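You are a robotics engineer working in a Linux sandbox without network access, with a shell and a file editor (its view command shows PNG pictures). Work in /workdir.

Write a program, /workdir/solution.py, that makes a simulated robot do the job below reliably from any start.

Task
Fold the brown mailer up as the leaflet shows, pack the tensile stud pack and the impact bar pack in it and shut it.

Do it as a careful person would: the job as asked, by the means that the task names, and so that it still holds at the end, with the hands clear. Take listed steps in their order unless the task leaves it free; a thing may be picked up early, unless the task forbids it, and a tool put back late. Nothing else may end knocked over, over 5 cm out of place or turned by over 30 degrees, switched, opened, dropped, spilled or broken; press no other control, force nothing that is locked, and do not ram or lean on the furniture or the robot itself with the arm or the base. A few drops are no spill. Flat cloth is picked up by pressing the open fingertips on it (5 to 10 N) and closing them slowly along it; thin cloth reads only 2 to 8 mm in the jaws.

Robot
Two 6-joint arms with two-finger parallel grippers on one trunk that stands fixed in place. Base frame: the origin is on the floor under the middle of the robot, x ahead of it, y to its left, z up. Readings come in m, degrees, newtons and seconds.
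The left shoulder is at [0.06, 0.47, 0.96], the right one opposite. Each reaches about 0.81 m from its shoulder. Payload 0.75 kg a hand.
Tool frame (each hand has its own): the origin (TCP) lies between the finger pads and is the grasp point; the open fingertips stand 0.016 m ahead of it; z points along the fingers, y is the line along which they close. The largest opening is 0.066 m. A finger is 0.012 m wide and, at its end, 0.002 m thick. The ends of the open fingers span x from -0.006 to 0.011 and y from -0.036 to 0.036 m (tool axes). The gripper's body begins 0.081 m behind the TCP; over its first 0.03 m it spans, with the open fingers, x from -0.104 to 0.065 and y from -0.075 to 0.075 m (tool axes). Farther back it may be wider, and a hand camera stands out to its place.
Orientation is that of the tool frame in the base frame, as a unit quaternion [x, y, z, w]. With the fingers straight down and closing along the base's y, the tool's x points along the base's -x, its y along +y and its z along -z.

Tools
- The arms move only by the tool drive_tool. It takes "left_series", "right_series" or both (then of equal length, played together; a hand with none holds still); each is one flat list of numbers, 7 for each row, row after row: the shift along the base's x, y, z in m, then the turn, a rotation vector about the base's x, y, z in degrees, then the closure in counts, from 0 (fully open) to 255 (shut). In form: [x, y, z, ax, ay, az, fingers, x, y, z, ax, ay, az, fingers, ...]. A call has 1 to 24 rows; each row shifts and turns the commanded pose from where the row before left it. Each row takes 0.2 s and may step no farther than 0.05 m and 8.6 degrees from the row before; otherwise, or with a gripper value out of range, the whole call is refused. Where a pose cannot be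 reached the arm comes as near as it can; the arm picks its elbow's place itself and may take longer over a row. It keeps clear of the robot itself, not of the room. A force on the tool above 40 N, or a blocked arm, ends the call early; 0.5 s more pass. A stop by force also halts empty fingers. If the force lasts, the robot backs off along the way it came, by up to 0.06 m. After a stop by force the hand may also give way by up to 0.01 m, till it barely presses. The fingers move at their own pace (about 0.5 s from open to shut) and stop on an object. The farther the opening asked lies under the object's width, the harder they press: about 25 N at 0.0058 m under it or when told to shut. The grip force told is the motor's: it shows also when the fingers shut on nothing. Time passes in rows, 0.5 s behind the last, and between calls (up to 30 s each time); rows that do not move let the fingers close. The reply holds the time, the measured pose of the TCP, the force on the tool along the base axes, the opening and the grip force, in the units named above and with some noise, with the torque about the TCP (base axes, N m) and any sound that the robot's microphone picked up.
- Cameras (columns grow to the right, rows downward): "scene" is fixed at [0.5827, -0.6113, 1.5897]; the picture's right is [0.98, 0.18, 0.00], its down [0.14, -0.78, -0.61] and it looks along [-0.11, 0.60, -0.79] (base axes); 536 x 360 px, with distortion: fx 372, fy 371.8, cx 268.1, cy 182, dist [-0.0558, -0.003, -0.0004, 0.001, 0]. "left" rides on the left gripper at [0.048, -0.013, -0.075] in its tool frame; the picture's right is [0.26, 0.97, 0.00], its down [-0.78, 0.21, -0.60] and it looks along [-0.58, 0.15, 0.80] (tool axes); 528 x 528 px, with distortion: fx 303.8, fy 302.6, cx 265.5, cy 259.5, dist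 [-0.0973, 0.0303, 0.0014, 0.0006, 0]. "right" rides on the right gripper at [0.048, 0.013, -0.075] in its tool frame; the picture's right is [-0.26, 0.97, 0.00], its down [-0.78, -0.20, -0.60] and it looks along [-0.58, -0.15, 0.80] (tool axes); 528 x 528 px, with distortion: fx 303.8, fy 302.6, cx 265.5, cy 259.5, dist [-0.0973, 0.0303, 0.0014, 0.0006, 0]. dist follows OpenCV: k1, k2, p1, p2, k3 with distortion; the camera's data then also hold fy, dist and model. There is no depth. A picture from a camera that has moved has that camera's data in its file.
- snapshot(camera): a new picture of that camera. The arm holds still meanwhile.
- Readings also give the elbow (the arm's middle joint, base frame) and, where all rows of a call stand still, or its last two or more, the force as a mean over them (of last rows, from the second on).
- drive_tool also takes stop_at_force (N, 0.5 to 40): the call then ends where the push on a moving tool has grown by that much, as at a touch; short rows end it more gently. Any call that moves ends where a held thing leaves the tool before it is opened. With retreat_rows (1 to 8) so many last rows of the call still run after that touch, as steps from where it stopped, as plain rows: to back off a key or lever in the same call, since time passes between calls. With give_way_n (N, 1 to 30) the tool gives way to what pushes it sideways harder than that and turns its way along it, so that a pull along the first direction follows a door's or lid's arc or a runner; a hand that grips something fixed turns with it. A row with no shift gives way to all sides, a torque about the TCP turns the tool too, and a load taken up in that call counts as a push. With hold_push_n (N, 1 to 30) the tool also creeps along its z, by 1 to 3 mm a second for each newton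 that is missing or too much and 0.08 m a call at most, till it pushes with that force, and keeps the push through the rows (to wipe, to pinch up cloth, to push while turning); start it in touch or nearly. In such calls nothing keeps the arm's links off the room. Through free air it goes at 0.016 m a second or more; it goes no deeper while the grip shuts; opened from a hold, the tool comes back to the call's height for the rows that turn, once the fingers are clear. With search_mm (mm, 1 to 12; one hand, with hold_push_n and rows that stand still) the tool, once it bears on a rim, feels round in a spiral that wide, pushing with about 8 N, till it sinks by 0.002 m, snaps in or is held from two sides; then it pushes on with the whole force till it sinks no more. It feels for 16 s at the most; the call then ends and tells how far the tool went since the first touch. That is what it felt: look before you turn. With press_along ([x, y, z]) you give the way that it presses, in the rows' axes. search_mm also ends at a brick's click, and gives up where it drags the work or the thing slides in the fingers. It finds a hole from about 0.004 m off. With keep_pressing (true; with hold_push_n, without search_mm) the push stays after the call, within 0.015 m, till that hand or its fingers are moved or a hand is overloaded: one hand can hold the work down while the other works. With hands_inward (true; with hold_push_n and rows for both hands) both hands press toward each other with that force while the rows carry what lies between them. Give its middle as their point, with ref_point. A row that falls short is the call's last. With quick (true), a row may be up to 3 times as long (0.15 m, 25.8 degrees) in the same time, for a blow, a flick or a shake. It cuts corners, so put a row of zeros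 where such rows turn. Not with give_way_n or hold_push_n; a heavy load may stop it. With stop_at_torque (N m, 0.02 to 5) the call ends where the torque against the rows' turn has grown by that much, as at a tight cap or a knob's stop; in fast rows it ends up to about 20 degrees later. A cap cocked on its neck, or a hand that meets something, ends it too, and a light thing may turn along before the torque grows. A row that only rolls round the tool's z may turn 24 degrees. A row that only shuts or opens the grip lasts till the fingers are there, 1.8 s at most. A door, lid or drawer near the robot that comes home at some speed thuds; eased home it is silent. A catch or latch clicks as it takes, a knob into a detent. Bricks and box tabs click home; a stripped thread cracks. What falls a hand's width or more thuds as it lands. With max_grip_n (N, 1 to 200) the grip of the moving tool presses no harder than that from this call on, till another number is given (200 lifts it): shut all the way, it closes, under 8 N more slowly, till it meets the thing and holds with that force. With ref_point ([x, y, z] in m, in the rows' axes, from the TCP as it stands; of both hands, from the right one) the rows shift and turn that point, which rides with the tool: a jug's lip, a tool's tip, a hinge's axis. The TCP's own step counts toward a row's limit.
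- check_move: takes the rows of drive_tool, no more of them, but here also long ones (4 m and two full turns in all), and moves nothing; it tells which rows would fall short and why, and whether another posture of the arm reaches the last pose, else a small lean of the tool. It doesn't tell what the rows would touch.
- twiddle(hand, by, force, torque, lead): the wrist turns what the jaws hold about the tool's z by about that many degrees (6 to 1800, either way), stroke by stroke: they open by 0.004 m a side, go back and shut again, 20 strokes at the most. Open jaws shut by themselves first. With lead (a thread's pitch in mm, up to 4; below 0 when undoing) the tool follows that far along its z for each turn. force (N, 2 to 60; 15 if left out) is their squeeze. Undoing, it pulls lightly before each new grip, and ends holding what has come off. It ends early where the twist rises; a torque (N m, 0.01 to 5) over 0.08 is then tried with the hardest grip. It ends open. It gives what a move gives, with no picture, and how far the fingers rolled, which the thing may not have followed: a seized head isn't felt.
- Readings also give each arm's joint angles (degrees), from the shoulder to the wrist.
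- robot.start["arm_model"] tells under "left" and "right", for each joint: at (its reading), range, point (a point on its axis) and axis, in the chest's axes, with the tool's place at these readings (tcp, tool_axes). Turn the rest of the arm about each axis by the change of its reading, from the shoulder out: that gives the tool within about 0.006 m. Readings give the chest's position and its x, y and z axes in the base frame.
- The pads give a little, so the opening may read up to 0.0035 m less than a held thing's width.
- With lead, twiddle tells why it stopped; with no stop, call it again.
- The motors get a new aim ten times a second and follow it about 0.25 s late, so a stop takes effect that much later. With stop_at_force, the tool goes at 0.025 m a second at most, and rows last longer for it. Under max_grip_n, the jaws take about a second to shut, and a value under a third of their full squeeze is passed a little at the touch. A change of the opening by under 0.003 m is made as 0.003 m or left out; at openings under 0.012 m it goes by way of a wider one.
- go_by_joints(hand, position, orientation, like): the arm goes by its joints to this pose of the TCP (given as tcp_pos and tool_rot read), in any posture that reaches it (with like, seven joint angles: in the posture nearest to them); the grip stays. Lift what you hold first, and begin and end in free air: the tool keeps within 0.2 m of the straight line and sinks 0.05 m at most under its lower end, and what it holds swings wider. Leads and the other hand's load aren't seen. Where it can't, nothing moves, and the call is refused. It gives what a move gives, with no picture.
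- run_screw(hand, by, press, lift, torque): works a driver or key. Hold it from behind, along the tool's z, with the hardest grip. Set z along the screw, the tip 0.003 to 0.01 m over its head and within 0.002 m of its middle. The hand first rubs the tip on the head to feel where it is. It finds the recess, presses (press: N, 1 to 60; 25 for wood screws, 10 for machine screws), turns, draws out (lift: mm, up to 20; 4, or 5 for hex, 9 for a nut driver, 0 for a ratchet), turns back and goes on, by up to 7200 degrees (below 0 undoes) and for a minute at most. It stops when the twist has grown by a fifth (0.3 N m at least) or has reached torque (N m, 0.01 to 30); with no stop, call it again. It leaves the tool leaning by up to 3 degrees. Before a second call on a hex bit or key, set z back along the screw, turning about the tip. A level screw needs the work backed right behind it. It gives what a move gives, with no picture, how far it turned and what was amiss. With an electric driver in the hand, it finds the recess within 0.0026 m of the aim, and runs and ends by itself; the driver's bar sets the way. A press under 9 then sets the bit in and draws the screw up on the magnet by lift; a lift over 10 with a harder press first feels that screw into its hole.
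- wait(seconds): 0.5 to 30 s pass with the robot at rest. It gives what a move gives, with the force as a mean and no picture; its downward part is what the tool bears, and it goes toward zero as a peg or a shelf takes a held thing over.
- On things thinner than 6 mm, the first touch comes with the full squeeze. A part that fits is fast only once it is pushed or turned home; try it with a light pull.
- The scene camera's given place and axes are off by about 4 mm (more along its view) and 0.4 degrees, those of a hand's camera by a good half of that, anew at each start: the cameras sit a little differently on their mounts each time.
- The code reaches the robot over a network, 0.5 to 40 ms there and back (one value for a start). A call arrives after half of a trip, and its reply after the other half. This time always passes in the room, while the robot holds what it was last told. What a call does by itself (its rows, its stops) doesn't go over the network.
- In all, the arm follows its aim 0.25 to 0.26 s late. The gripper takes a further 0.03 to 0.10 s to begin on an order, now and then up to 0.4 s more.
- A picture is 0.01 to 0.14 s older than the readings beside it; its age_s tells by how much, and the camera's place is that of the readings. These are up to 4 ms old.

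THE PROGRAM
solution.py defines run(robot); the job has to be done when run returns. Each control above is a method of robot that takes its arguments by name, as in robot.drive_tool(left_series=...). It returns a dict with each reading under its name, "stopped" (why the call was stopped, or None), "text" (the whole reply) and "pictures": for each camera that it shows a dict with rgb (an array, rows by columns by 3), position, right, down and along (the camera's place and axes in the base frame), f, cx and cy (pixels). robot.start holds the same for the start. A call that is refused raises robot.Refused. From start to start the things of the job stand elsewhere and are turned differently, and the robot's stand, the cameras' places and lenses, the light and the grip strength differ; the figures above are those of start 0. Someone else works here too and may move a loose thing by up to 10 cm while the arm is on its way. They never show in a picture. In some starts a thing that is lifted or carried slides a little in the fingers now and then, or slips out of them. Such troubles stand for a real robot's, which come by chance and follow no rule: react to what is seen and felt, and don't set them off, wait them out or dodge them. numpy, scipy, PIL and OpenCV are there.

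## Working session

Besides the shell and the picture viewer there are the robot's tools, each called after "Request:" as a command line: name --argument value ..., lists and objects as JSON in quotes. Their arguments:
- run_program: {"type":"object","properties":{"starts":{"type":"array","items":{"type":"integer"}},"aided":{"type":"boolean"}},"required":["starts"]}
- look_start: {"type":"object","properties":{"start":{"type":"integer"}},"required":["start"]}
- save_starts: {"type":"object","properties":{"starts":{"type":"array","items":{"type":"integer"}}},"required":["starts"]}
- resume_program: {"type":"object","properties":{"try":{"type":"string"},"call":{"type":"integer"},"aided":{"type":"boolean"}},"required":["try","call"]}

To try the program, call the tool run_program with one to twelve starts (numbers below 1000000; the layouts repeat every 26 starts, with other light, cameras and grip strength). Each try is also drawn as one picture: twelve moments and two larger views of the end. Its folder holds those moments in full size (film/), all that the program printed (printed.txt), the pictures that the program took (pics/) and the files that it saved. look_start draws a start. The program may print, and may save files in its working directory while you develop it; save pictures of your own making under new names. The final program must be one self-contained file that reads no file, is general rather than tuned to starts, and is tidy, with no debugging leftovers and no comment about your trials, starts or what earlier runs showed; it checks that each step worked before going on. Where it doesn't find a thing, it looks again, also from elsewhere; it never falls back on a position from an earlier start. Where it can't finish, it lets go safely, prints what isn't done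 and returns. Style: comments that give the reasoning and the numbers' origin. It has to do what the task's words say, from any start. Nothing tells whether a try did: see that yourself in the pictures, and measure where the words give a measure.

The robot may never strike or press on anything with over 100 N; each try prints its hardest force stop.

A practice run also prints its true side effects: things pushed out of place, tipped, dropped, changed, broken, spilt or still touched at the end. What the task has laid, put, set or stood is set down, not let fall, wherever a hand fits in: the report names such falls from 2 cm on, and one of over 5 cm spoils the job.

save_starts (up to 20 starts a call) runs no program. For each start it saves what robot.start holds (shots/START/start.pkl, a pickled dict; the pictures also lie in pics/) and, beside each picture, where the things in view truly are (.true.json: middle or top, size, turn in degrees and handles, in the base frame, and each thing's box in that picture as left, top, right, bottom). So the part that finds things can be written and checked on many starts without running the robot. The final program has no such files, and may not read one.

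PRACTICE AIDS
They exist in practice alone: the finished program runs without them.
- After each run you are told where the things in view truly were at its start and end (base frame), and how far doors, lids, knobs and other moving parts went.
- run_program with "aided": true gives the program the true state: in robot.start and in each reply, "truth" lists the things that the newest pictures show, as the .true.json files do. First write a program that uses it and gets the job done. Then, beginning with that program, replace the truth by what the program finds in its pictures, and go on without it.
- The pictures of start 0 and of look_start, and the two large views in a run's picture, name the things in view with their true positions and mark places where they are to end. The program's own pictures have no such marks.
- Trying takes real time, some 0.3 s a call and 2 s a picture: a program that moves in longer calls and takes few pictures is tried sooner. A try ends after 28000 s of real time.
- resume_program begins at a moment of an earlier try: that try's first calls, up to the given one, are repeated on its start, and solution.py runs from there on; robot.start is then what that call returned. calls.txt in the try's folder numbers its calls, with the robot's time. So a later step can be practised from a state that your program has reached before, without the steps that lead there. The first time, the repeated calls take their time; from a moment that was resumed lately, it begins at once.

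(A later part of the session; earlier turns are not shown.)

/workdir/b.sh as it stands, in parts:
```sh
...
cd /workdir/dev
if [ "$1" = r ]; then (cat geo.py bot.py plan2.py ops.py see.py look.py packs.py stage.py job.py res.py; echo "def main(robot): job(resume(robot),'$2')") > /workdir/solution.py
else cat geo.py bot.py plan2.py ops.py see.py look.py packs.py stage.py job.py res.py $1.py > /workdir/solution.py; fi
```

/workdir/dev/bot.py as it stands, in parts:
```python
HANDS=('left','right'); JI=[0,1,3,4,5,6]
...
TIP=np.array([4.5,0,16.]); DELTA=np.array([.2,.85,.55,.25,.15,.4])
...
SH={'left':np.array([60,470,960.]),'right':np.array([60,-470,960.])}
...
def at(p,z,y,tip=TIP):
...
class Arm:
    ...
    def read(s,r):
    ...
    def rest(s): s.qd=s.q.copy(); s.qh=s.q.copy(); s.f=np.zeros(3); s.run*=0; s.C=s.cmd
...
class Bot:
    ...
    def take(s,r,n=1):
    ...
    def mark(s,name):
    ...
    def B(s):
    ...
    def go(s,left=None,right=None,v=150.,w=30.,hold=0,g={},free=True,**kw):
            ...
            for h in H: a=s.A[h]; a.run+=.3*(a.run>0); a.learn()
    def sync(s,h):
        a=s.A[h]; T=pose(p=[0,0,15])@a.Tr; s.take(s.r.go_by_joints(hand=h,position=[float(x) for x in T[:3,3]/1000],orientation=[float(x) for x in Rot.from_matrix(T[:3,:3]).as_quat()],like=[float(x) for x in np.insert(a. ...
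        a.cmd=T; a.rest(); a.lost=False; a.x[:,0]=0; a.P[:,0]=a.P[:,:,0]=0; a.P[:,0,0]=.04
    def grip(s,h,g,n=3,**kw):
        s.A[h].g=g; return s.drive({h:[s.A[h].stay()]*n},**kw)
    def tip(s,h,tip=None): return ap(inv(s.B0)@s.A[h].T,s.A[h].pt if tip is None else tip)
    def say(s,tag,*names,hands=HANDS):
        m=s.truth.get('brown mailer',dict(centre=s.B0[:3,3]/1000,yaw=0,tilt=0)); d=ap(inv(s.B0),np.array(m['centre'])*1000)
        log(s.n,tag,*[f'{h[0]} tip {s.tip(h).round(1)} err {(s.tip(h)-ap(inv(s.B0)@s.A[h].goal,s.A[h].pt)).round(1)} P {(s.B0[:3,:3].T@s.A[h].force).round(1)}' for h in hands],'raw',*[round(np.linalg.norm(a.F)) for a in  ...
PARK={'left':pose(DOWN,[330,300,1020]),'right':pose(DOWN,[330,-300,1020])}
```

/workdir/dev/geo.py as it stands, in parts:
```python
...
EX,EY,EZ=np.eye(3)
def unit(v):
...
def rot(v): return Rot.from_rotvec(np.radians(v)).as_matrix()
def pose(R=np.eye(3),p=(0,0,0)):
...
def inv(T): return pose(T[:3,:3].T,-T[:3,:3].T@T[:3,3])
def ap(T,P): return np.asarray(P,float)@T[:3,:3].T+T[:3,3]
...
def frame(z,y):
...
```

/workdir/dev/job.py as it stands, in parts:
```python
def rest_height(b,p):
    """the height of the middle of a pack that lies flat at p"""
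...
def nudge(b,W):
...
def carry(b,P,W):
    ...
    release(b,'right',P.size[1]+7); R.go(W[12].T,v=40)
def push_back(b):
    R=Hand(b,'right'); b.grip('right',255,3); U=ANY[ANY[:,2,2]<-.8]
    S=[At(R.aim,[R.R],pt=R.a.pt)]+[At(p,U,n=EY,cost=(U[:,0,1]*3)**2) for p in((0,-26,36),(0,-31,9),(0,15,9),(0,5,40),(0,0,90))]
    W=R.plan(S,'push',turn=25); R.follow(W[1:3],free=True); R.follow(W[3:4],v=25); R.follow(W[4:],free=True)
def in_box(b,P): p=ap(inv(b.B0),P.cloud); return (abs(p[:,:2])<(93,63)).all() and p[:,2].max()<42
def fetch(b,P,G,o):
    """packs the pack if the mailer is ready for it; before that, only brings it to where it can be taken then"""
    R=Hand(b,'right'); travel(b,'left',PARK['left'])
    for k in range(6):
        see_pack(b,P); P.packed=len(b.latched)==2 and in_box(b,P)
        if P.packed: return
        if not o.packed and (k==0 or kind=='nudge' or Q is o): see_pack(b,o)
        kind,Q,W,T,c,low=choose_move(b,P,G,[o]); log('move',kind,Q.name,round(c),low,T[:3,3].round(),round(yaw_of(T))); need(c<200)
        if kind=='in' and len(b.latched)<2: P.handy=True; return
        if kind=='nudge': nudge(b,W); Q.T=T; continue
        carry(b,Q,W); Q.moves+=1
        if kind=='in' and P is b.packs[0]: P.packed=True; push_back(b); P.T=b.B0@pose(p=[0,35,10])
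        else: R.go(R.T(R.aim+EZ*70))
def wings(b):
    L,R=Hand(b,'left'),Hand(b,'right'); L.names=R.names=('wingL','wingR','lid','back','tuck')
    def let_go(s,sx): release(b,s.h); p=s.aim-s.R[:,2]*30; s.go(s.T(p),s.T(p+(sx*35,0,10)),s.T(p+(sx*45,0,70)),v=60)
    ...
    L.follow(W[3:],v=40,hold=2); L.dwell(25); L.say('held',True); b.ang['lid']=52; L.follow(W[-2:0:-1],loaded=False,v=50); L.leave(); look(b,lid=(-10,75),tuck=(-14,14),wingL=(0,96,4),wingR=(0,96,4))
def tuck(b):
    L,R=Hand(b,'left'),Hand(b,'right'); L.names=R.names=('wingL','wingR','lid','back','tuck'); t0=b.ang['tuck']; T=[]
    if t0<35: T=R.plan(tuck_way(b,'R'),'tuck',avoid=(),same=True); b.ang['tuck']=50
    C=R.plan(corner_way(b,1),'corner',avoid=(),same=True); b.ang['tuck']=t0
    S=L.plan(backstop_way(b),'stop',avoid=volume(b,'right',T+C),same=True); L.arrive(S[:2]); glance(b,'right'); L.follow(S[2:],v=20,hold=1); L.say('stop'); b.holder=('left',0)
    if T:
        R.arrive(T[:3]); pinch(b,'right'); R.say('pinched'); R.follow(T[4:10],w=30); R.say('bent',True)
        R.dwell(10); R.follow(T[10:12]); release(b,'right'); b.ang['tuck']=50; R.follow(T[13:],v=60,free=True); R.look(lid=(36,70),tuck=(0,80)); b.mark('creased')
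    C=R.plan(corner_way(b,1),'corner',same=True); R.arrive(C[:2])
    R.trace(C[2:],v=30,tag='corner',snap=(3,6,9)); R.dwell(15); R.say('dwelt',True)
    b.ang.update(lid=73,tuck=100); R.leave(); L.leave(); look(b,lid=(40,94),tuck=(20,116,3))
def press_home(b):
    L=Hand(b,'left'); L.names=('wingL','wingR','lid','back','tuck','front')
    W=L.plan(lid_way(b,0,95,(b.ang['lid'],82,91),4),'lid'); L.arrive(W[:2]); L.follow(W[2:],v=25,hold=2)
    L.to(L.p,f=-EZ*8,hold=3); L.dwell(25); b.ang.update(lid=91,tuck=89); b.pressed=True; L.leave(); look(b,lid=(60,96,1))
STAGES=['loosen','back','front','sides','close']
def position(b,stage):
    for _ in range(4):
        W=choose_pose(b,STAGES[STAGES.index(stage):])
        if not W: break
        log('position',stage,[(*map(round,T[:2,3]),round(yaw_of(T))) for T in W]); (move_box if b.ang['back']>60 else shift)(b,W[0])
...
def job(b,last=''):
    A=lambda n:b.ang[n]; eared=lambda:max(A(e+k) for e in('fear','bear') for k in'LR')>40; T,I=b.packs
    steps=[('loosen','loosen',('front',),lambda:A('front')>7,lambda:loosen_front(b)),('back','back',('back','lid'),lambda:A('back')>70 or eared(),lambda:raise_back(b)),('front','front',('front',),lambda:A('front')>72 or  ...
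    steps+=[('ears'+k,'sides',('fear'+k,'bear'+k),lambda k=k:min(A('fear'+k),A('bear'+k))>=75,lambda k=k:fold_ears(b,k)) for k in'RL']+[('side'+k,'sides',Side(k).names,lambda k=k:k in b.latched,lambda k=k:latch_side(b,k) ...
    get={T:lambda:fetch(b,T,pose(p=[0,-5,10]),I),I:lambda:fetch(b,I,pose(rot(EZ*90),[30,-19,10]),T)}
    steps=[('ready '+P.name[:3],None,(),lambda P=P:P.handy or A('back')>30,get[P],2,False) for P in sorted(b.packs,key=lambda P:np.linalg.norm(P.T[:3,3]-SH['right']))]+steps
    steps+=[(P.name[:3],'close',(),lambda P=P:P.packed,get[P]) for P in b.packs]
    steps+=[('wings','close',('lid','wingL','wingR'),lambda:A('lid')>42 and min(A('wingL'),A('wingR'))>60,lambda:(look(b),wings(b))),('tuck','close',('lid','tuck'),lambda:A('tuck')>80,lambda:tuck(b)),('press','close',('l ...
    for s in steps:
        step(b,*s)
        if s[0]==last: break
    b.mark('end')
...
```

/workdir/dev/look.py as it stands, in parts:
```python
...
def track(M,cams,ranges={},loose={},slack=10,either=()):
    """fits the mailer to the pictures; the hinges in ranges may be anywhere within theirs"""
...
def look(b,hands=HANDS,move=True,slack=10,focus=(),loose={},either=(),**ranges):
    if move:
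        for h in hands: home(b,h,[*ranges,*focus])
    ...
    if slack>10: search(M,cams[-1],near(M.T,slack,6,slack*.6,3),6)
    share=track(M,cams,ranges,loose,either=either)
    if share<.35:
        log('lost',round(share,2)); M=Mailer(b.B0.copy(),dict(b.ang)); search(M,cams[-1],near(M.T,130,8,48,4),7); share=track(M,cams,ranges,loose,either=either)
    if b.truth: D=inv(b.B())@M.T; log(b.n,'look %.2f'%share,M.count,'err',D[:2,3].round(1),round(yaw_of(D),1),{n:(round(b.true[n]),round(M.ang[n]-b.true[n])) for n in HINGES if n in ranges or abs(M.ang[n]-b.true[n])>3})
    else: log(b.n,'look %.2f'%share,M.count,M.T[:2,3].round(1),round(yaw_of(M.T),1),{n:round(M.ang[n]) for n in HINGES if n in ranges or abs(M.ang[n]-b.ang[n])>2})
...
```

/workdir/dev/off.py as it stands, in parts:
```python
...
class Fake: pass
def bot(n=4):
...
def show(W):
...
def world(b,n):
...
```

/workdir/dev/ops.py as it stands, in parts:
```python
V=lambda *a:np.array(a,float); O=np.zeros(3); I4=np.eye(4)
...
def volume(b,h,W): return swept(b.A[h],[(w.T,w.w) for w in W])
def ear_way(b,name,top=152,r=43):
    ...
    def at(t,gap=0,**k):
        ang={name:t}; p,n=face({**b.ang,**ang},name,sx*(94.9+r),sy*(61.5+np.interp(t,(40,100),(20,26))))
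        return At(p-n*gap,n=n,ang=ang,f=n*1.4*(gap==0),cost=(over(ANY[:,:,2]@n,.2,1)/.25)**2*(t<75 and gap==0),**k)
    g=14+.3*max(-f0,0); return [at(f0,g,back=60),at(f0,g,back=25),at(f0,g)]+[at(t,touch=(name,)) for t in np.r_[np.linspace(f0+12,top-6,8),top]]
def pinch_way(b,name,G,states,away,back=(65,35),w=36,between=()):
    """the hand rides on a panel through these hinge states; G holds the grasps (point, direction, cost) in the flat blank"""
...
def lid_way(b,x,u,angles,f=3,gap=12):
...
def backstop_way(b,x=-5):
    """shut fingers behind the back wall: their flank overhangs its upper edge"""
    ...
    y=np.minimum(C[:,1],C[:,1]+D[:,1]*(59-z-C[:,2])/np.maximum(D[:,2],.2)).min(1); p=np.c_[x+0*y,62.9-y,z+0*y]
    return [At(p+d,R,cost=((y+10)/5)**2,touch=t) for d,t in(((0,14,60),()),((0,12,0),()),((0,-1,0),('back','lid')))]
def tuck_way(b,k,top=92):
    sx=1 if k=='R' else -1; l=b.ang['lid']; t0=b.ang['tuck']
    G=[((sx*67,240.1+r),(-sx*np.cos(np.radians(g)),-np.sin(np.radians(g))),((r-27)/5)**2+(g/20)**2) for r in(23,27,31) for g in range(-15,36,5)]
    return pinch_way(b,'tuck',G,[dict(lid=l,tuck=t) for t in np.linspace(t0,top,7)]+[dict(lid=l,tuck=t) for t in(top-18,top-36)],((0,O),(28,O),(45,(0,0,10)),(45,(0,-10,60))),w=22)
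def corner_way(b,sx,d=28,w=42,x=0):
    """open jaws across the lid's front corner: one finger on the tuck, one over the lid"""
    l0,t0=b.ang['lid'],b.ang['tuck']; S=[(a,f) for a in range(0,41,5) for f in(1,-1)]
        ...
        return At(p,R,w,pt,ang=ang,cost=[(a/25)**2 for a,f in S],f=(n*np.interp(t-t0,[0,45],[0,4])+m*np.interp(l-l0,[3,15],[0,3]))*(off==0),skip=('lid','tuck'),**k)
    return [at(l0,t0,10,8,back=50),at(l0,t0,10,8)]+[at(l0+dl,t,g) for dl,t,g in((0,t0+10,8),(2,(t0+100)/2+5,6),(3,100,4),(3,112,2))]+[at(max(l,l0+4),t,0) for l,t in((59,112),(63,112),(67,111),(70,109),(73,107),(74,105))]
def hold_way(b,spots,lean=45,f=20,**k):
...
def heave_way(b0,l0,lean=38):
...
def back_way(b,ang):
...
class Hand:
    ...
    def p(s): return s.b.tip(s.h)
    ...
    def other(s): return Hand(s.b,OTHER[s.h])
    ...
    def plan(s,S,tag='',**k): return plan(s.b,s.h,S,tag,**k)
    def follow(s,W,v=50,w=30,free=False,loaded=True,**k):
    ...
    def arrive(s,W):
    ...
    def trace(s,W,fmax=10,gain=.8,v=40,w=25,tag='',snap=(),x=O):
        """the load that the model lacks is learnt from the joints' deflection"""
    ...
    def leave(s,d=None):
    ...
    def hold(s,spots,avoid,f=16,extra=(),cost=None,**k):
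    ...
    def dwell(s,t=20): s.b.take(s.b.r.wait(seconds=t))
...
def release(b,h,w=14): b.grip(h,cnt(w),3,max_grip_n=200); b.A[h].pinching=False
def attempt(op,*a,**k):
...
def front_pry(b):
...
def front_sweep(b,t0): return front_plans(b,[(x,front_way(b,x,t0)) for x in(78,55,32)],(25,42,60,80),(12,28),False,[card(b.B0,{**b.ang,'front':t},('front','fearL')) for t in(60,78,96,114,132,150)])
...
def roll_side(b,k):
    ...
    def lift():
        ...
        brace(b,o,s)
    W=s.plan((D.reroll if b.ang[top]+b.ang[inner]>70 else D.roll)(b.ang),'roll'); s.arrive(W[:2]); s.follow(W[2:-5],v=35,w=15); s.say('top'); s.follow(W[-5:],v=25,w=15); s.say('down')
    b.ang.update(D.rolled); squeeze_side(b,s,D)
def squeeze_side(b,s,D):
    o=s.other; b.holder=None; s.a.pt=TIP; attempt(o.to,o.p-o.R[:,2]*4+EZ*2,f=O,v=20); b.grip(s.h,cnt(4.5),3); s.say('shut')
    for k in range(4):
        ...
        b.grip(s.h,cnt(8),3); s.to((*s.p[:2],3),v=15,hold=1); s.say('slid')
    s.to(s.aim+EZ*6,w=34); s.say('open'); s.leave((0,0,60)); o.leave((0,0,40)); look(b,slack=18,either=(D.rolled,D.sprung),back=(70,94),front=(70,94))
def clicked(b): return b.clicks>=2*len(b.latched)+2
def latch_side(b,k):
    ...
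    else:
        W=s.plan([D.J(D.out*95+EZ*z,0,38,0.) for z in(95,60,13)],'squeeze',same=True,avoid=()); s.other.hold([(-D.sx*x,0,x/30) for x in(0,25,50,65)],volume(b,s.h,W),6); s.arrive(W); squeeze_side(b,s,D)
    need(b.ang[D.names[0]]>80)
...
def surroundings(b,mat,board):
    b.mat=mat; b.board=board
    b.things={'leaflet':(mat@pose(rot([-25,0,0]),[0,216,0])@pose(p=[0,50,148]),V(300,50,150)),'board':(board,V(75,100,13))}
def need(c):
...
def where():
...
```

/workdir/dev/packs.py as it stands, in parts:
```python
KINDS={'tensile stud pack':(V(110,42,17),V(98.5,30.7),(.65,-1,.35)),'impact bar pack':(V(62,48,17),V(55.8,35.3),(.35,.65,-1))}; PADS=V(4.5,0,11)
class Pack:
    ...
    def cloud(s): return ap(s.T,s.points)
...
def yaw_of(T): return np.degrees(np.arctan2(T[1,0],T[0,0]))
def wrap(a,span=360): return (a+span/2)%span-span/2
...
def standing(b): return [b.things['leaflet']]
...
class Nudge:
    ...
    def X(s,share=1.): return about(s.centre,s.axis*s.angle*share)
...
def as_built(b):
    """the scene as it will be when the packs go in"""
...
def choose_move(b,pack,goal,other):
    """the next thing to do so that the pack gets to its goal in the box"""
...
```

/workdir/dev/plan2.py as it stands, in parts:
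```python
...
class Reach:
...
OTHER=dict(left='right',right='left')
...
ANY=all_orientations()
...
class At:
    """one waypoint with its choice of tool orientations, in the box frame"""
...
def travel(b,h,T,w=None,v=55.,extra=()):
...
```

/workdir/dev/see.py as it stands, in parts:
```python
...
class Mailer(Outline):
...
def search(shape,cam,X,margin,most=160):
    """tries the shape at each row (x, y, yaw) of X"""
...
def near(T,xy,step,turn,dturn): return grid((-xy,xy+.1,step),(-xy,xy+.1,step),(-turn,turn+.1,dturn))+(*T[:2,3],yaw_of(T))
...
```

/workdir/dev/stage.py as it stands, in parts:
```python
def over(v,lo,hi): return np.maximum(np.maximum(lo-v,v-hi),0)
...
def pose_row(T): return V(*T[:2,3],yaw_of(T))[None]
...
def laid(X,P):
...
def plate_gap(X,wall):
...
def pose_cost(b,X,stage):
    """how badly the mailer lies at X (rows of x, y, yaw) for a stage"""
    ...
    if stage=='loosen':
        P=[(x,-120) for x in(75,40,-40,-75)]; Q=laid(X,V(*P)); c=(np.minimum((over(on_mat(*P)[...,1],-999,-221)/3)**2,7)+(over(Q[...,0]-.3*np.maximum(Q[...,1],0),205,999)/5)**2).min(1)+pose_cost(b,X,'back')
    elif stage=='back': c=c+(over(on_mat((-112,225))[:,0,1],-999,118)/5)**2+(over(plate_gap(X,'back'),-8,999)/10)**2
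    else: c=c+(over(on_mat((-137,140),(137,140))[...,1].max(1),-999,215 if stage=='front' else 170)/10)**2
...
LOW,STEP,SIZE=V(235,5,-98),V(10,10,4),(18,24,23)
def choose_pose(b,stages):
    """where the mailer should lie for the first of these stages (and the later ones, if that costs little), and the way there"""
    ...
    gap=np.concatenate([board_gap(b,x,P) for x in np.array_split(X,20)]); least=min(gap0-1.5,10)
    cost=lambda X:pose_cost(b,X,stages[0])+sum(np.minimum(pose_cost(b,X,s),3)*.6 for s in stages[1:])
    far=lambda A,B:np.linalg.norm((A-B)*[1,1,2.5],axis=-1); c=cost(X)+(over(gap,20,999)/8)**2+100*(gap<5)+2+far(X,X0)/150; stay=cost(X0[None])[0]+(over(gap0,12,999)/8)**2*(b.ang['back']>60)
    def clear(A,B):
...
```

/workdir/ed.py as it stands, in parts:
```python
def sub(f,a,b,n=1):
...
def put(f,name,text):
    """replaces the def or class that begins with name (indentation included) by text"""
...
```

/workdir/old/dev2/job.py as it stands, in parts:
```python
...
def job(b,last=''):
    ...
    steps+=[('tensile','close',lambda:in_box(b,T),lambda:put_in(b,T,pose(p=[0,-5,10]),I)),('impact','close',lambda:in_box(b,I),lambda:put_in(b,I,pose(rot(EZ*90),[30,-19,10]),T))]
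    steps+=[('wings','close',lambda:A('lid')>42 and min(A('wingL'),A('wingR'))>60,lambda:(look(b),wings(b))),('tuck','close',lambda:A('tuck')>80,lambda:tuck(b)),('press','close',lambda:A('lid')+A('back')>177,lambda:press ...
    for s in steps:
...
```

```bash
cd /workdir; cat > /tmp/e.py <<'EOF'
exec(open('/workdir/ed.py').read())
sub('ops.py',"'board':(board,V(75,100,13))}","'board':(board@pose(p=-EZ*9),V(75,100,5))}")
sub('ops.py',"cost=(over(ANY[:,:,2]@n,.2,1)/.25)**2*(t<75 and gap==0),**k)","cost=(over(ANY[:,:,2]@n,.2,1)/.25)**2*(t<75 and gap==0)+(over(ANY[:,:,2]@n,-.1,1)/.08)**2*(gap>0),**k)")
put('bot.py','    def sync(','''
    def sync(s,h):
        a=s.A[h]
        for T in(pose(p=d)@a.Tr for d in(EZ*15,-a.Tr[:3,2]*30,EZ*30+unit(SH[h]-a.Tr[:3,3])*30)):
            try: s.take(s.r.go_by_joints(hand=h,position=[float(x) for x in T[:3,3]/1000],orientation=[float(x) for x in Rot.from_matrix(T[:3,:3]).as_quat()],like=[float(x) for x in np.insert(a.q,2,0)]))
            except s.r.Refused as e: log('  refused',e); s.n+=1; continue
            a.cmd=T; a.rest(); a.lost=False; a.x[:,0]=0; a.P[:,0]=a.P[:,:,0]=0; a.P[:,0,0]=.04; return
''')
sub('ops.py',"s.follow(W[2:-5],v=35,w=15); s.say('top'); s.follow(W[-5:],v=25,w=15); s.say('down')","s.follow(W[2:-5],v=35,w=15); s.say('top'); s.follow(W[-5:-4],v=25,w=15)\n    if not first: attempt(o.leave)\n    s.follow(W[-4:],v=25,w=15); s.say('down')")
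sub('ops.py',"b.ang.update(D.rolled); squeeze_side(b,s,D)","b.ang.update(D.rolled); squeeze_side(b,s,D,first)")
sub('ops.py',"def squeeze_side(b,s,D):\n    o=s.other; b.holder=None; s.a.pt=TIP; attempt(o.to,o.p-o.R[:,2]*4+EZ*2,f=O,v=20); b.grip","def squeeze_side(b,s,D,braced=False):\n    o=s.other; b.holder=None; s.a.pt=TIP\n    if braced: attempt(o.to,o.p+EZ*4,f=O,v=20)\n    b.grip")
sub('ops.py',"s.say('open'); s.leave((0,0,60)); o.leave((0,0,40)); look(","s.say('open'); s.leave((0,0,60)); braced and o.leave((0,0,40)); look(")
sub('ops.py',"'squeeze',same=True,avoid=()); s.other.hold([(-D.sx*x,0,x/30) for x in(0,25,50,65)],volume(b,s.h,W),6); s.arrive(W); squeeze_side(b,s,D)","'squeeze',same=True); s.arrive(W[:2]); glance(b,OTHER[s.h]); s.follow(W[2:],v=30); squeeze_side(b,s,D)")
# tuck and lid
sub('ops.py',"((0,t0+10,8),(2,(t0+100)/2+5,6),(3,100,4),(3,112,2))]+[at(max(l,l0+4),t,0) for l,t in((59,112),(63,112),(67,111),(70,109),(73,107),(74,105))]","((0,t0+10,8),(1,(t0+104)/2+5,6),(2,104,4),(2,118,2))]+[at(max(l,l0+3),t,0) for l,t in((58,119),(62,119),(66,117),(70,112),(73,108),(74,105))]")
put('ops.py','def tuck_way(','''
def tuck_way(b,k,top=92):
    sx=1 if k=='R' else -1; l0=b.ang['lid']; t0=b.ang['tuck']; l1=l0 if l0<56 else 36
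    G=[((sx*67,240.1+r),(-sx*np.cos(np.radians(g)),-np.sin(np.radians(g))),((r-27)/5)**2+(g/20)**2) for r in(23,27,31) for g in range(-15,36,5)]
    return pinch_way(b,'tuck',G,[dict(lid=l,tuck=t) for l,t in np.linspace((l0,t0),(l1,top),7)]+[dict(lid=l,tuck=t) for l,t in(((l1+min(l0,50))/2,top-18),(min(l0,50+6*(l0<56)),top-36))],((0,O),(28,O),(45,(0,0,10)),(45,(0,-10,60))),w=22)
''')
put('job.py','def tuck(','''
def tuck(b):
    L,R=Hand(b,'left'),Hand(b,'right'); L.names=R.names=('wingL','wingR','lid','back','tuck'); ang=dict(b.ang); T=[]
    if ang['tuck']<35 or ang['lid']>=56: T=R.plan(tuck_way(b,'R'),'tuck',avoid=(),same=True); b.ang.update(T[-1].ang)
    C=R.plan(corner_way(b,1),'corner',avoid=(),same=True); b.ang=ang
    S=L.plan(backstop_way(b),'stop',avoid=volume(b,'right',T+C),same=True); L.arrive(S[:2]); glance(b,'right'); L.follow(S[2:],v=20,hold=1); L.say('stop'); b.holder=('left',0)
    if T:
        R.arrive(T[:3]); pinch(b,'right'); R.say('pinched'); R.follow(T[4:10],w=30); R.say('bent',True)
        R.dwell(10); R.follow(T[10:12]); release(b,'right'); b.ang.update(T[-1].ang); R.follow(T[13:],v=60,free=True); L.follow(S[1:2],free=True); R.look(lid=(30,70),tuck=(0,80)); L.follow(S[2:],v=20,hold=1); L.say('stop'); b.mark('creased')
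    C=R.plan(corner_way(b,1),'corner',same=True); R.arrive(C[:2]); B=b.B0; seat=L.p[1]; x=O
    for i,w in enumerate(C[2:]):
        b.B0=B; give=max(L.p[1]-seat,0); b.B0=B@pose(p=EY*give); x=R.trace([w],v=30,tag=f'corner{i} {give:.1f} ',x=x)
    R.dwell(15); R.say('dwelt',True); b.ang.update(lid=73,tuck=100); R.leave(); L.leave(); look(b,lid=(40,94),tuck=(20,116,3))
def lower_lid(b):
    L=Hand(b,'left'); L.names=('lid',); W=L.plan(lid_way(b,-10,75,np.linspace(b.ang['lid'],72,4)),'lid'); L.arrive(W[:2]); glance(b,'right'); L.follow(W[2:],v=40,hold=2); L.dwell(25); L.say('held',True)
    b.ang['lid']=50; L.follow(W[-2:0:-1],loaded=False,v=50); L.leave(); look(b,lid=(20,75),tuck=(-14,14))
''')
sub('ops.py',"((0,-1,0),('back','lid')))]","((0,-2.5,0),('back','lid')))]")
sub('job.py',"lambda:A('lid')>42 and min(A('wingL'),A('wingR'))>60,lambda:(look(b),wings(b))),","lambda:A('lid')>25 and min(A('wingL'),A('wingR'))>70,lambda:(look(b),wings(b))),('lid','close',('lid',),lambda:A('lid')>42,lambda:lower_lid(b),2,False),")
sub('job.py',"A('lid')+A('back')>172","A('lid')+A('back')>177")
put('job.py','def push_back(','''
def push_back(b,P):
    """two fingers side by side slide the pack squarely against the back wall"""
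    R=Hand(b,'right'); U=ANY[ANY[:,2,2]<-.8]; T=inv(b.B0)@P.T; x=np.clip(T[0,3],-25,25); a=np.radians(wrap(yaw_of(T),180)); y=T[1,3]-21/np.cos(a)-24*abs(np.tan(a))
    U=np.array([rot(EX*l)@rot(EY*t)@frame(-EZ,EX*f) for l in range(-5,31,5) for t in(-4,0,4) for f in(1,-1)])
    W=R.plan([At((x,*p),U,44,n=EY,cost=(U[:,0,2]*20)**2) for p in((y-9,90),(y-6,36),(y-6,9),(16,9),(5,40),(0,90))],'push',same=True,extra=[P.cloud[P.cloud[:,2]>P.T[2,3]]][:0])
    R.arrive(W[:3]); R.follow(W[3:4],v=25,hold=1); R.say('pushed'); R.follow(W[4:],free=True); P.T=b.B0@pose(p=[x,38,10])
''')
sub('job.py',"    U=np.array([rot(EX*l)","    U=np.array([rot(EX*l)"); sub('job.py',"R=Hand(b,'right'); U=ANY[ANY[:,2,2]<-.8]; T=inv","R=Hand(b,'right'); T=inv"); sub('job.py',",extra=[P.cloud[P.cloud[:,2]>P.T[2,3]]][:0]","")
put('job.py','def fetch(','''
def fetch(b,P,G,o):
    """packs the pack if the mailer is ready for it; before that, only brings it to where it can be taken then"""
    R=Hand(b,'right'); travel(b,'left',PARK['left']); kind=None
    for k in range(7):
        see_pack(b,P)
        if len(b.latched)==2 and in_box(b,P):
            if P is b.packs[0] and ap(inv(b.B0),P.cloud)[:,1].min()<12.5 and P.pushes<3: P.pushes+=1; push_back(b,P); continue
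            P.packed=True; return
        if not o.packed and (kind is None or kind in('nudge','drag') or Q is o): see_pack(b,o)
        kind,Q,W,T,c,low=choose_move(b,P,G,[o]); log('move',kind,Q.name,round(c),low,T[:3,3].round(),round(yaw_of(T))); need(c<200)
        if kind=='in' and len(b.latched)<2: P.handy=True; return
        if kind=='nudge': nudge(b,W); Q.T=T; continue
        carry(b,Q,W); Q.moves+=1; R.go(R.T(R.aim+EZ*70))
''')
sub('job.py',"(abs(p[:,:2])<(93,63)).all()","(abs(p[:,:2])<(96,67)).all()")
sub('packs.py',"moves=0","moves=pushes=0")
sub('look.py','''    if share<.35:
        log('lost',round(share,2)); M=Mailer(b.B0.copy(),dict(b.ang)); search(M,cams[-1],near(M.T,130,8,48,4),7); share=track(M,cams,ranges,loose,either=either)
''','''    if share<.68:
        log('lost',round(share,2)); options=[(share,M)]; wide={**{n:(min(b.ang[n],0)-24,100,3) for n in HINGES if b.ang[n]>4 or n in ranges or n=='lid'},**{n:r for n,r in ranges.items() if r[1]>100}}
        for far in(0,130):
            M=Mailer(b.B0.copy(),dict(b.ang)); far and search(M,cams[-1],near(M.T,far,8,48,4),7); M.T,M.ang=M.T.copy(),dict(M.ang); N=copy.deepcopy(M)
            if far: options.append((track(M,cams,ranges,loose,either=either),M))
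            if not b.latched: options.append((track(N,cams,wide,loose)-.05,N))
        share,M=max(options,key=lambda o:o[0]); log('  options',[round(o[0],2) for o in options])
''')
EOF
python /tmp/e.py; grep -h " look " runs/10[78]*/log.txt | awk '{print $3}' | sort -n | awk '{a[NR]=$1} END{for(i=1;i<=14;i++) printf "%s ",a[i]; print NR, a[int(NR/20)],a[int(NR/2)]}'
cat > dev/dry.py <<'EOF'
# plans a whole job for ideal arms: python dry.py LAYOUT...
exec(open('/workdir/dev/off.py').read())
LOG=[]
def log(*a): LOG.append(' '.join(map(str,a)))
def drive(s,aims,**k):
    for h in aims: a=s.A[h]; a.q=a.qd.copy()
    return {}
Bot.drive=drive; Bot.take=Bot.snap=Bot.say=Bot.sync=Bot.mark=Hand.dwell=Arm.learn=lambda *a,**k:None; Fake.wait=lambda *a,**k:None
def look(b,hands=HANDS,**k):
    for h in hands: a=b.A[h]; a.q=a.qd=Reach(a.ch)(PARK[h][None])[0][0]; a.g=0; a.f=O
def glance(*a): pass
def clicked(b): return True
def see_pack(b,P): P.seen=True; P.T[2,3]=rest_height(b,P.T[:3,3]); look(b,['right'])
def in_hand(b,P): b.R.w=P.size[1]; return True
def pinch(*a): pass
for n in map(int,sys.argv[1:]):
    LOG.clear(); t=time.time(); b=bot(n%26); B,packs,T=world(b,n%26); look(b); rng=np.random.default_rng(n); X=pose(p=[*rng.normal(0,4,2),0]); b.B0=X@B; surroundings(b,X@b.mat,X@b.board)
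    b.packs=[Pack(k,X@pose(rot(EZ*T[k]['yaw']),p)) for k,p in zip(KINDS,packs)]
    for P in b.packs: P.seen=True
    try: job(b); end='ok'
    except Exception: end='STOPPED '+' '.join(w.split()[-1] for w in where()[-3:])
    open(f'/tmp/dry/{n}.txt','w').write('\n'.join(LOG)); out=[]
    for l in LOG:
        w=l.split()
        if w[0]=='plan' and int(w[3])>60 or w[0]=='front' and int(w[2])>70: out.append(':'.join(w[1:4]))
        if w[0]=='move' and w[1] in('in','aside','nudge','drag'): out.append(f'{w[1]}-{w[2][0]}{w[5]}')
        if w[0]=='FAILED': out.append('FAIL('+l.split("in ")[-2].split("'")[0]+')')
    print(n,end,round(time.time()-t),*out,flush=True)
EOF
export OMP_NUM_THREADS=1; (python dev/dry.py 25 5 > /tmp/a.txt 2>&1 &) ; python dev/dry.py 18 4; cat /tmp/a.txt
```

```text
0.52 0.55 0.56 0.57 0.58 0.78 0.79 0.79 0.79 0.79 0.81 0.81 0.82 0.82 622 0.84 0.91
18 STOPPED job step need 23 aside-i2 in-i7 aside-t1 in-t29 heave:left:433 FAIL(plan line 115, ) heave:left:433 FAIL(plan line 115, ) heave:left:433 FAIL(plan line 115, ) heave:left:433 FAIL(plan line 115, )
4 ok 51 in-i5 aside-t8 in-t29 roll:left:68 in-t27 push:right:268 FAIL(plan line 115, ) push:right:268 FAIL(plan line 115, ) push:right:268 FAIL(plan line 115, ) in-i37
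25 ok 56 aside-t21 in-t31 nudge-i180 aside-i4 in-i8 roll:left:72 in-t36 push:right:305 FAIL(plan line 115, ) push:right:305 FAIL(plan line 115, ) push:right:305 FAIL(plan line 115, ) in-i42
```

```bash
cd /workdir; cat /tmp/a.txt | tail -1; grep "plan push" /tmp/dry/4.txt /tmp/dry/25.txt | head -4; grep "nudge" /tmp/dry/25.txt; grep -v "^move\|MARK" /tmp/dry/18.txt | head -20 | cut -c1-150; cat > /tmp/t.py <<'EOF'
exec(open('/workdir/dev/off.py').read())
b=bot(4); world(b,4); b=as_built(b); b.ang.update(topL=81,topR=81,innerL=99,innerR=99)
U=np.array([rot(EX*l)@rot(EY*t)@frame(-EZ,EX*f) for l in range(-5,46,5) for t in(-8,-4,0,4,8) for f in(1,-1)])
for y in(-35,-15,0,16):
    W=plan(b,'right',[At((0,y,9),U,44,n=EY)],avoid=(),strict=False); print(y,round(b.last)); show(W)
EOF
python /tmp/t.py
```

```text
25 ok 56 aside-t21 in-t31 nudge-i180 aside-i4 in-i8 roll:left:72 in-t36 push:right:305 FAIL(plan line 115, ) push:right:305 FAIL(plan line 115, ) push:right:305 FAIL(plan line 115, ) in-i42
/tmp/dry/4.txt:plan push right 268 {'reach': 11, 'limit': 5, 'things': -9, 'finger': -5, 'body': 7}
/tmp/dry/4.txt:plan push right 268 {'reach': 11, 'limit': 5, 'things': -9, 'finger': -5, 'body': 7}
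/tmp/dry/4.txt:plan push right 268 {'reach': 11, 'limit': 5, 'things': -9, 'finger': -5, 'body': 7}
/tmp/dry/25.txt:plan push right 305 {'reach': 8, 'limit': 3, 'things': -10, 'finger': -10, 'body': 2}
move nudge impact bar pack 180 {'reach': 14, 'limit': -1, 'wrist': 5} [ 619. -124.  756.] 180
===== ready imp 0
DONE ready imp {'front': 0, 'back': 0, 'lid': 0}
===== ready ten 0
DONE ready ten {'front': 0, 'back': 0, 'lid': 0}
===== loosen 0
position loosen [(275, 195, -14), (315, 175, -10)]
plan shift left 19 {}
plan shift right 18 {'limit': 6, 'plate': 13}
shifted [0. 0.] 0.0
position loosen [(315, 175, -10)]
plan shift left 14 {}
plan shift right 24 {'limit': 3}
shifted [0. 0.] 0.0
front pry 49 -40 [-40.  40.   3.] mat y -123.0 36
DONE loosen {'front': 14, 'back': 0, 'lid': 0}
===== back 0
plan pry left 1 {}
plan heave left 433 {'mount': 3, 'plate': 6, 'things': 4, 'finger': 1, 'body': -13}
FAILED line 125, in <lambda> line 234, in raise_back line 162, in plan line 115, in plan
===== back 1
-35 18
    [  0. -40.   9.] lean 8 az 0 camx [ 0. -1.  0.] q [60. 58. 53.  5. 63. 52.] {'finger': 0, 'body': 3}
-15 2
    [  0. -20.   9.] lean 8 az 0 camx [0. 1. 0.] q [  59.   59.   50.    5.   65. -128.] {}
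0 1
    [ 0. -5.  9.] lean 16 az -75 camx [0.  1.  0.3] q [  63.   57.   55.  -13.   57. -117.] {}
16 3
    [ 0. 11.  9.] lean 16 az -75 camx [0.  1.  0.3] q [  62.   59.   51.  -12.   59. -119.] {}
```

```bash
cd /workdir; cat > /tmp/e.py <<'EOF'
exec(open('/workdir/ed.py').read())
sub('job.py',"for l in range(-5,31,5) for t in(-4,0,4)","for l in range(-20,31,5) for t in(-4,0,4)")
sub('job.py',"cost=(U[:,0,2]*20)**2) for p in((y-9,90),(y-6,36),(y-6,9),(16,9),(5,40),(0,90))],'push',same=True)","cost=(U[:,0,2]*20)**2,things=standing(b)) for p in((y-3,90),(y-6,36),(y-6,9),(16,9),(5,40),(0,90))],'push',turn=20)")
sub('stage.py',"def choose_pose(b,stages):","def choose_pose(b,stages,shunned):")
sub('stage.py',"    cost=lambda X:pose_cost(b,X,stages[0])+sum(np.minimum(pose_cost(b,X,s),3)*.6 for s in stages[1:])\n    far=lambda A,B:np.linalg.norm((A-B)*[1,1,2.5],axis=-1);",
"    far=lambda A,B:np.linalg.norm((A-B)*[1,1,2.5],axis=-1); cost=lambda X:pose_cost(b,X,stages[0])+sum(np.minimum(pose_cost(b,X,s),3)*.6 for s in stages[1:])+sum(c*np.exp(-(far(X,pose_row(T))/30)**2) for T,c in shunned)\n   ")
sub('stage.py',"+pose_cost(b,X,'back')","+np.minimum(pose_cost(b,X,'back'),8)")
sub('stage.py',"+(over(plate_gap(X,'back'),-8,999)/10)**2","+(over(plate_gap(X,'back'),-8,999)/10)**2+(over(np.linalg.norm(laid(X,V((-112,225)))[:,0,:2]-SH['left'][:2],axis=1),240,999)/10)**2")
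put('job.py','def position(','''
def rehearse(b,stage,X):
    """the planners' worst cost for a stage with the mailer at X"""
    c=copy.copy(b); c.B0=X; c.A={h:copy.copy(a) for h,a in b.A.items()}
    for h,a in c.A.items(): a.qd=Reach(a.ch)(PARK[h][None])[0][0]-a.off
    def cost(h,S,**k): plan(c,h,S,avoid=(),strict=False,**k); return c.last
    if stage=='loosen': return front_pry(c)[0]
    if stage=='back': return max(cost('left',heave_way(6,0)),cost('left',back_way(c,dict(back=38,lid=0))))
    if stage=='front': return front_sweep(c,c.ang['front'])[0]*.8
    if stage=='sides': return max([0]+[cost('right' if n[-1]=='R' else 'left',ear_way(c,n)) for n in('bearR','fearR','bearL','fearL') if c.ang[n]<75])
    return 0
def position(b,stage):
    shunned=[]; moves=0
    while moves<5:
        W=choose_pose(b,STAGES[STAGES.index(stage):],shunned); X=W[-1] if W else b.B0
        if len(shunned)<7 and not any(np.allclose(X,T) for T,_ in shunned):
            c=rehearse(b,stage,X)
            if c>70: log('shun',stage,pose_row(X).round(),round(c)); shunned.append((X,min(c-50,200)/6)); continue
        if not W: break
        log('position',stage,[(*map(round,T[:2,3]),round(yaw_of(T))) for T in W]); (move_box if b.ang['back']>60 else shift)(b,W[0]); moves+=1
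''')
EOF
python /tmp/e.py; export OMP_NUM_THREADS=1; (python dev/dry.py 5 4 > /tmp/a.txt 2>&1 &) ; python dev/dry.py 18; grep  "^shun\|^position\|^front\|FAIL" /tmp/dry/18.txt | cut -c1-120; cat /tmp/a.txt
```

```text
18 STOPPED job step need 133 aside-i2 in-i7 aside-t1 in-t29 sweep:198:55 FAIL(raise_front line 355, ) sweep:198:55 FAIL(raise_front line 355, ) sweep:198:55 FAIL(raise_front line 355, ) sweep:198:55 FAIL(raise_front line 355, )
front pry 48 75 [75. 40.  3.] mat y -188.0 36
position back [(235, 135, -38)]
shun front [[325. 235. -74.]] 158
shun front [[325. 205. -82.]] 352
shun front [[315.  15. -82.]] 563
position front [(275, 195, -58), (325, 235, -74)]
position front [(325, 235, -74)]
front sweep 198 55 [-5. 12.  2.]
FAILED line 139, in <lambda> line 262, in raise_front line 355, in need
shun front [[325. 235. -74.]] 158
front sweep 198 55 [-5. 12.  2.]
FAILED line 139, in <lambda> line 262, in raise_front line 355, in need
shun front [[325. 235. -74.]] 158
front sweep 198 55 [-5. 12.  2.]
FAILED line 139, in <lambda> line 262, in raise_front line 355, in need
shun front [[325. 235. -74.]] 158
front sweep 198 55 [-5. 12.  2.]
FAILED line 139, in <lambda> line 262, in raise_front line 355, in need
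5 ok 90 aside-i1 in-i7 aside-t18 in-t35 roll:left:72 in-t43 in-i8
```

```bash
cd /workdir && ls && wc -l dev/*.py && cat /tmp/a.txt | tail -20 && cat b.sh
```

```text
__pycache__
b.sh
crop.sh
dev
ed.py
l.sh
last.sh
lg.sh
log.txt
mont.py
old
pics
runs
shots
solution.py
start0
sum.sh
view
   170 dev/bot.py
    22 dev/cal1.py
    38 dev/cal2.py
    29 dev/cal3.py
    21 dev/col.py
    28 dev/dry.py
    20 dev/e1.py
    16 dev/e10.py
    23 dev/e11.py
    25 dev/e12.py
    25 dev/e13.py
    34 dev/e14.py
    26 dev/e15.py
    12 dev/e16.py
    15 dev/e17.py
    11 dev/e18.py
     5 dev/e19.py
    14 dev/e2.py
     3 dev/e20.py
    15 dev/e21.py
    14 dev/e22.py
     3 dev/e23.py
    13 dev/e24.py
     5 dev/e25.py
     7 dev/e26.py
    14 dev/e3.py
     5 dev/e30.py
     8 dev/e31.py
    15 dev/e32.py
    10 dev/e33.py
     5 dev/e34.py
    14 dev/e35.py
     9 dev/e36.py
    10 dev/e37.py
    11 dev/e38.py
     3 dev/e39.py
    14 dev/e4.py
     9 dev/e40.py
    12 dev/e41.py
    17 dev/e42.py
    13 dev/e43.py
     5 dev/e44.py
    17 dev/e45.py
     2 dev/e46.py
    14 dev/e47.py
    17 dev/e48.py
    11 dev/e5.py
     2 dev/e50.py
    15 dev/e51.py
     2 dev/e52.py
     4 dev/e53.py
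     2 dev/e54.py
     2 dev/e55.py
     2 dev/e56.py
     2 dev/e57.py
     5 dev/e58.py
    13 dev/e59.py
    12 dev/e6.py
    17 dev/e7.py
    22 dev/e8.py
    30 dev/e9.py
    82 dev/geo.py
    13 dev/handview.py
    21 dev/id1.py
     9 dev/id2.py
    18 dev/id3.py
    23 dev/id4.py
    28 dev/id5.py
   152 dev/job.py
    42 dev/lib0.py
    94 dev/look.py
    14 dev/maps.py
    15 dev/maps2.py
    31 dev/maps3.py
    19 dev/off.py
   360 dev/ops.py
    63 dev/outline.py
   125 dev/packs.py
    69 dev/plan.py
   135 dev/plan2.py
   135 dev/prim.py
    11 dev/res.py
   130 dev/see.py
    43 dev/stage.py
    10 dev/util.py
  2601 total
5 ok 90 aside-i1 in-i7 aside-t18 in-t35 roll:left:72 in-t43 in-i8
4 ok 84 in-i5 aside-t8 in-t29 roll:left:68 in-t27 in-i6
# sh b.sh eN   or   sh b.sh r LAST (resume, run up to step LAST)
cd /workdir/dev
if [ "$1" = r ]; then (cat geo.py bot.py plan2.py ops.py see.py look.py packs.py stage.py job.py res.py; echo "def main(robot): job(resume(robot),'$2')") > /workdir/solution.py
else cat geo.py bot.py plan2.py ops.py see.py look.py packs.py stage.py job.py res.py $1.py > /workdir/solution.py; fi
```

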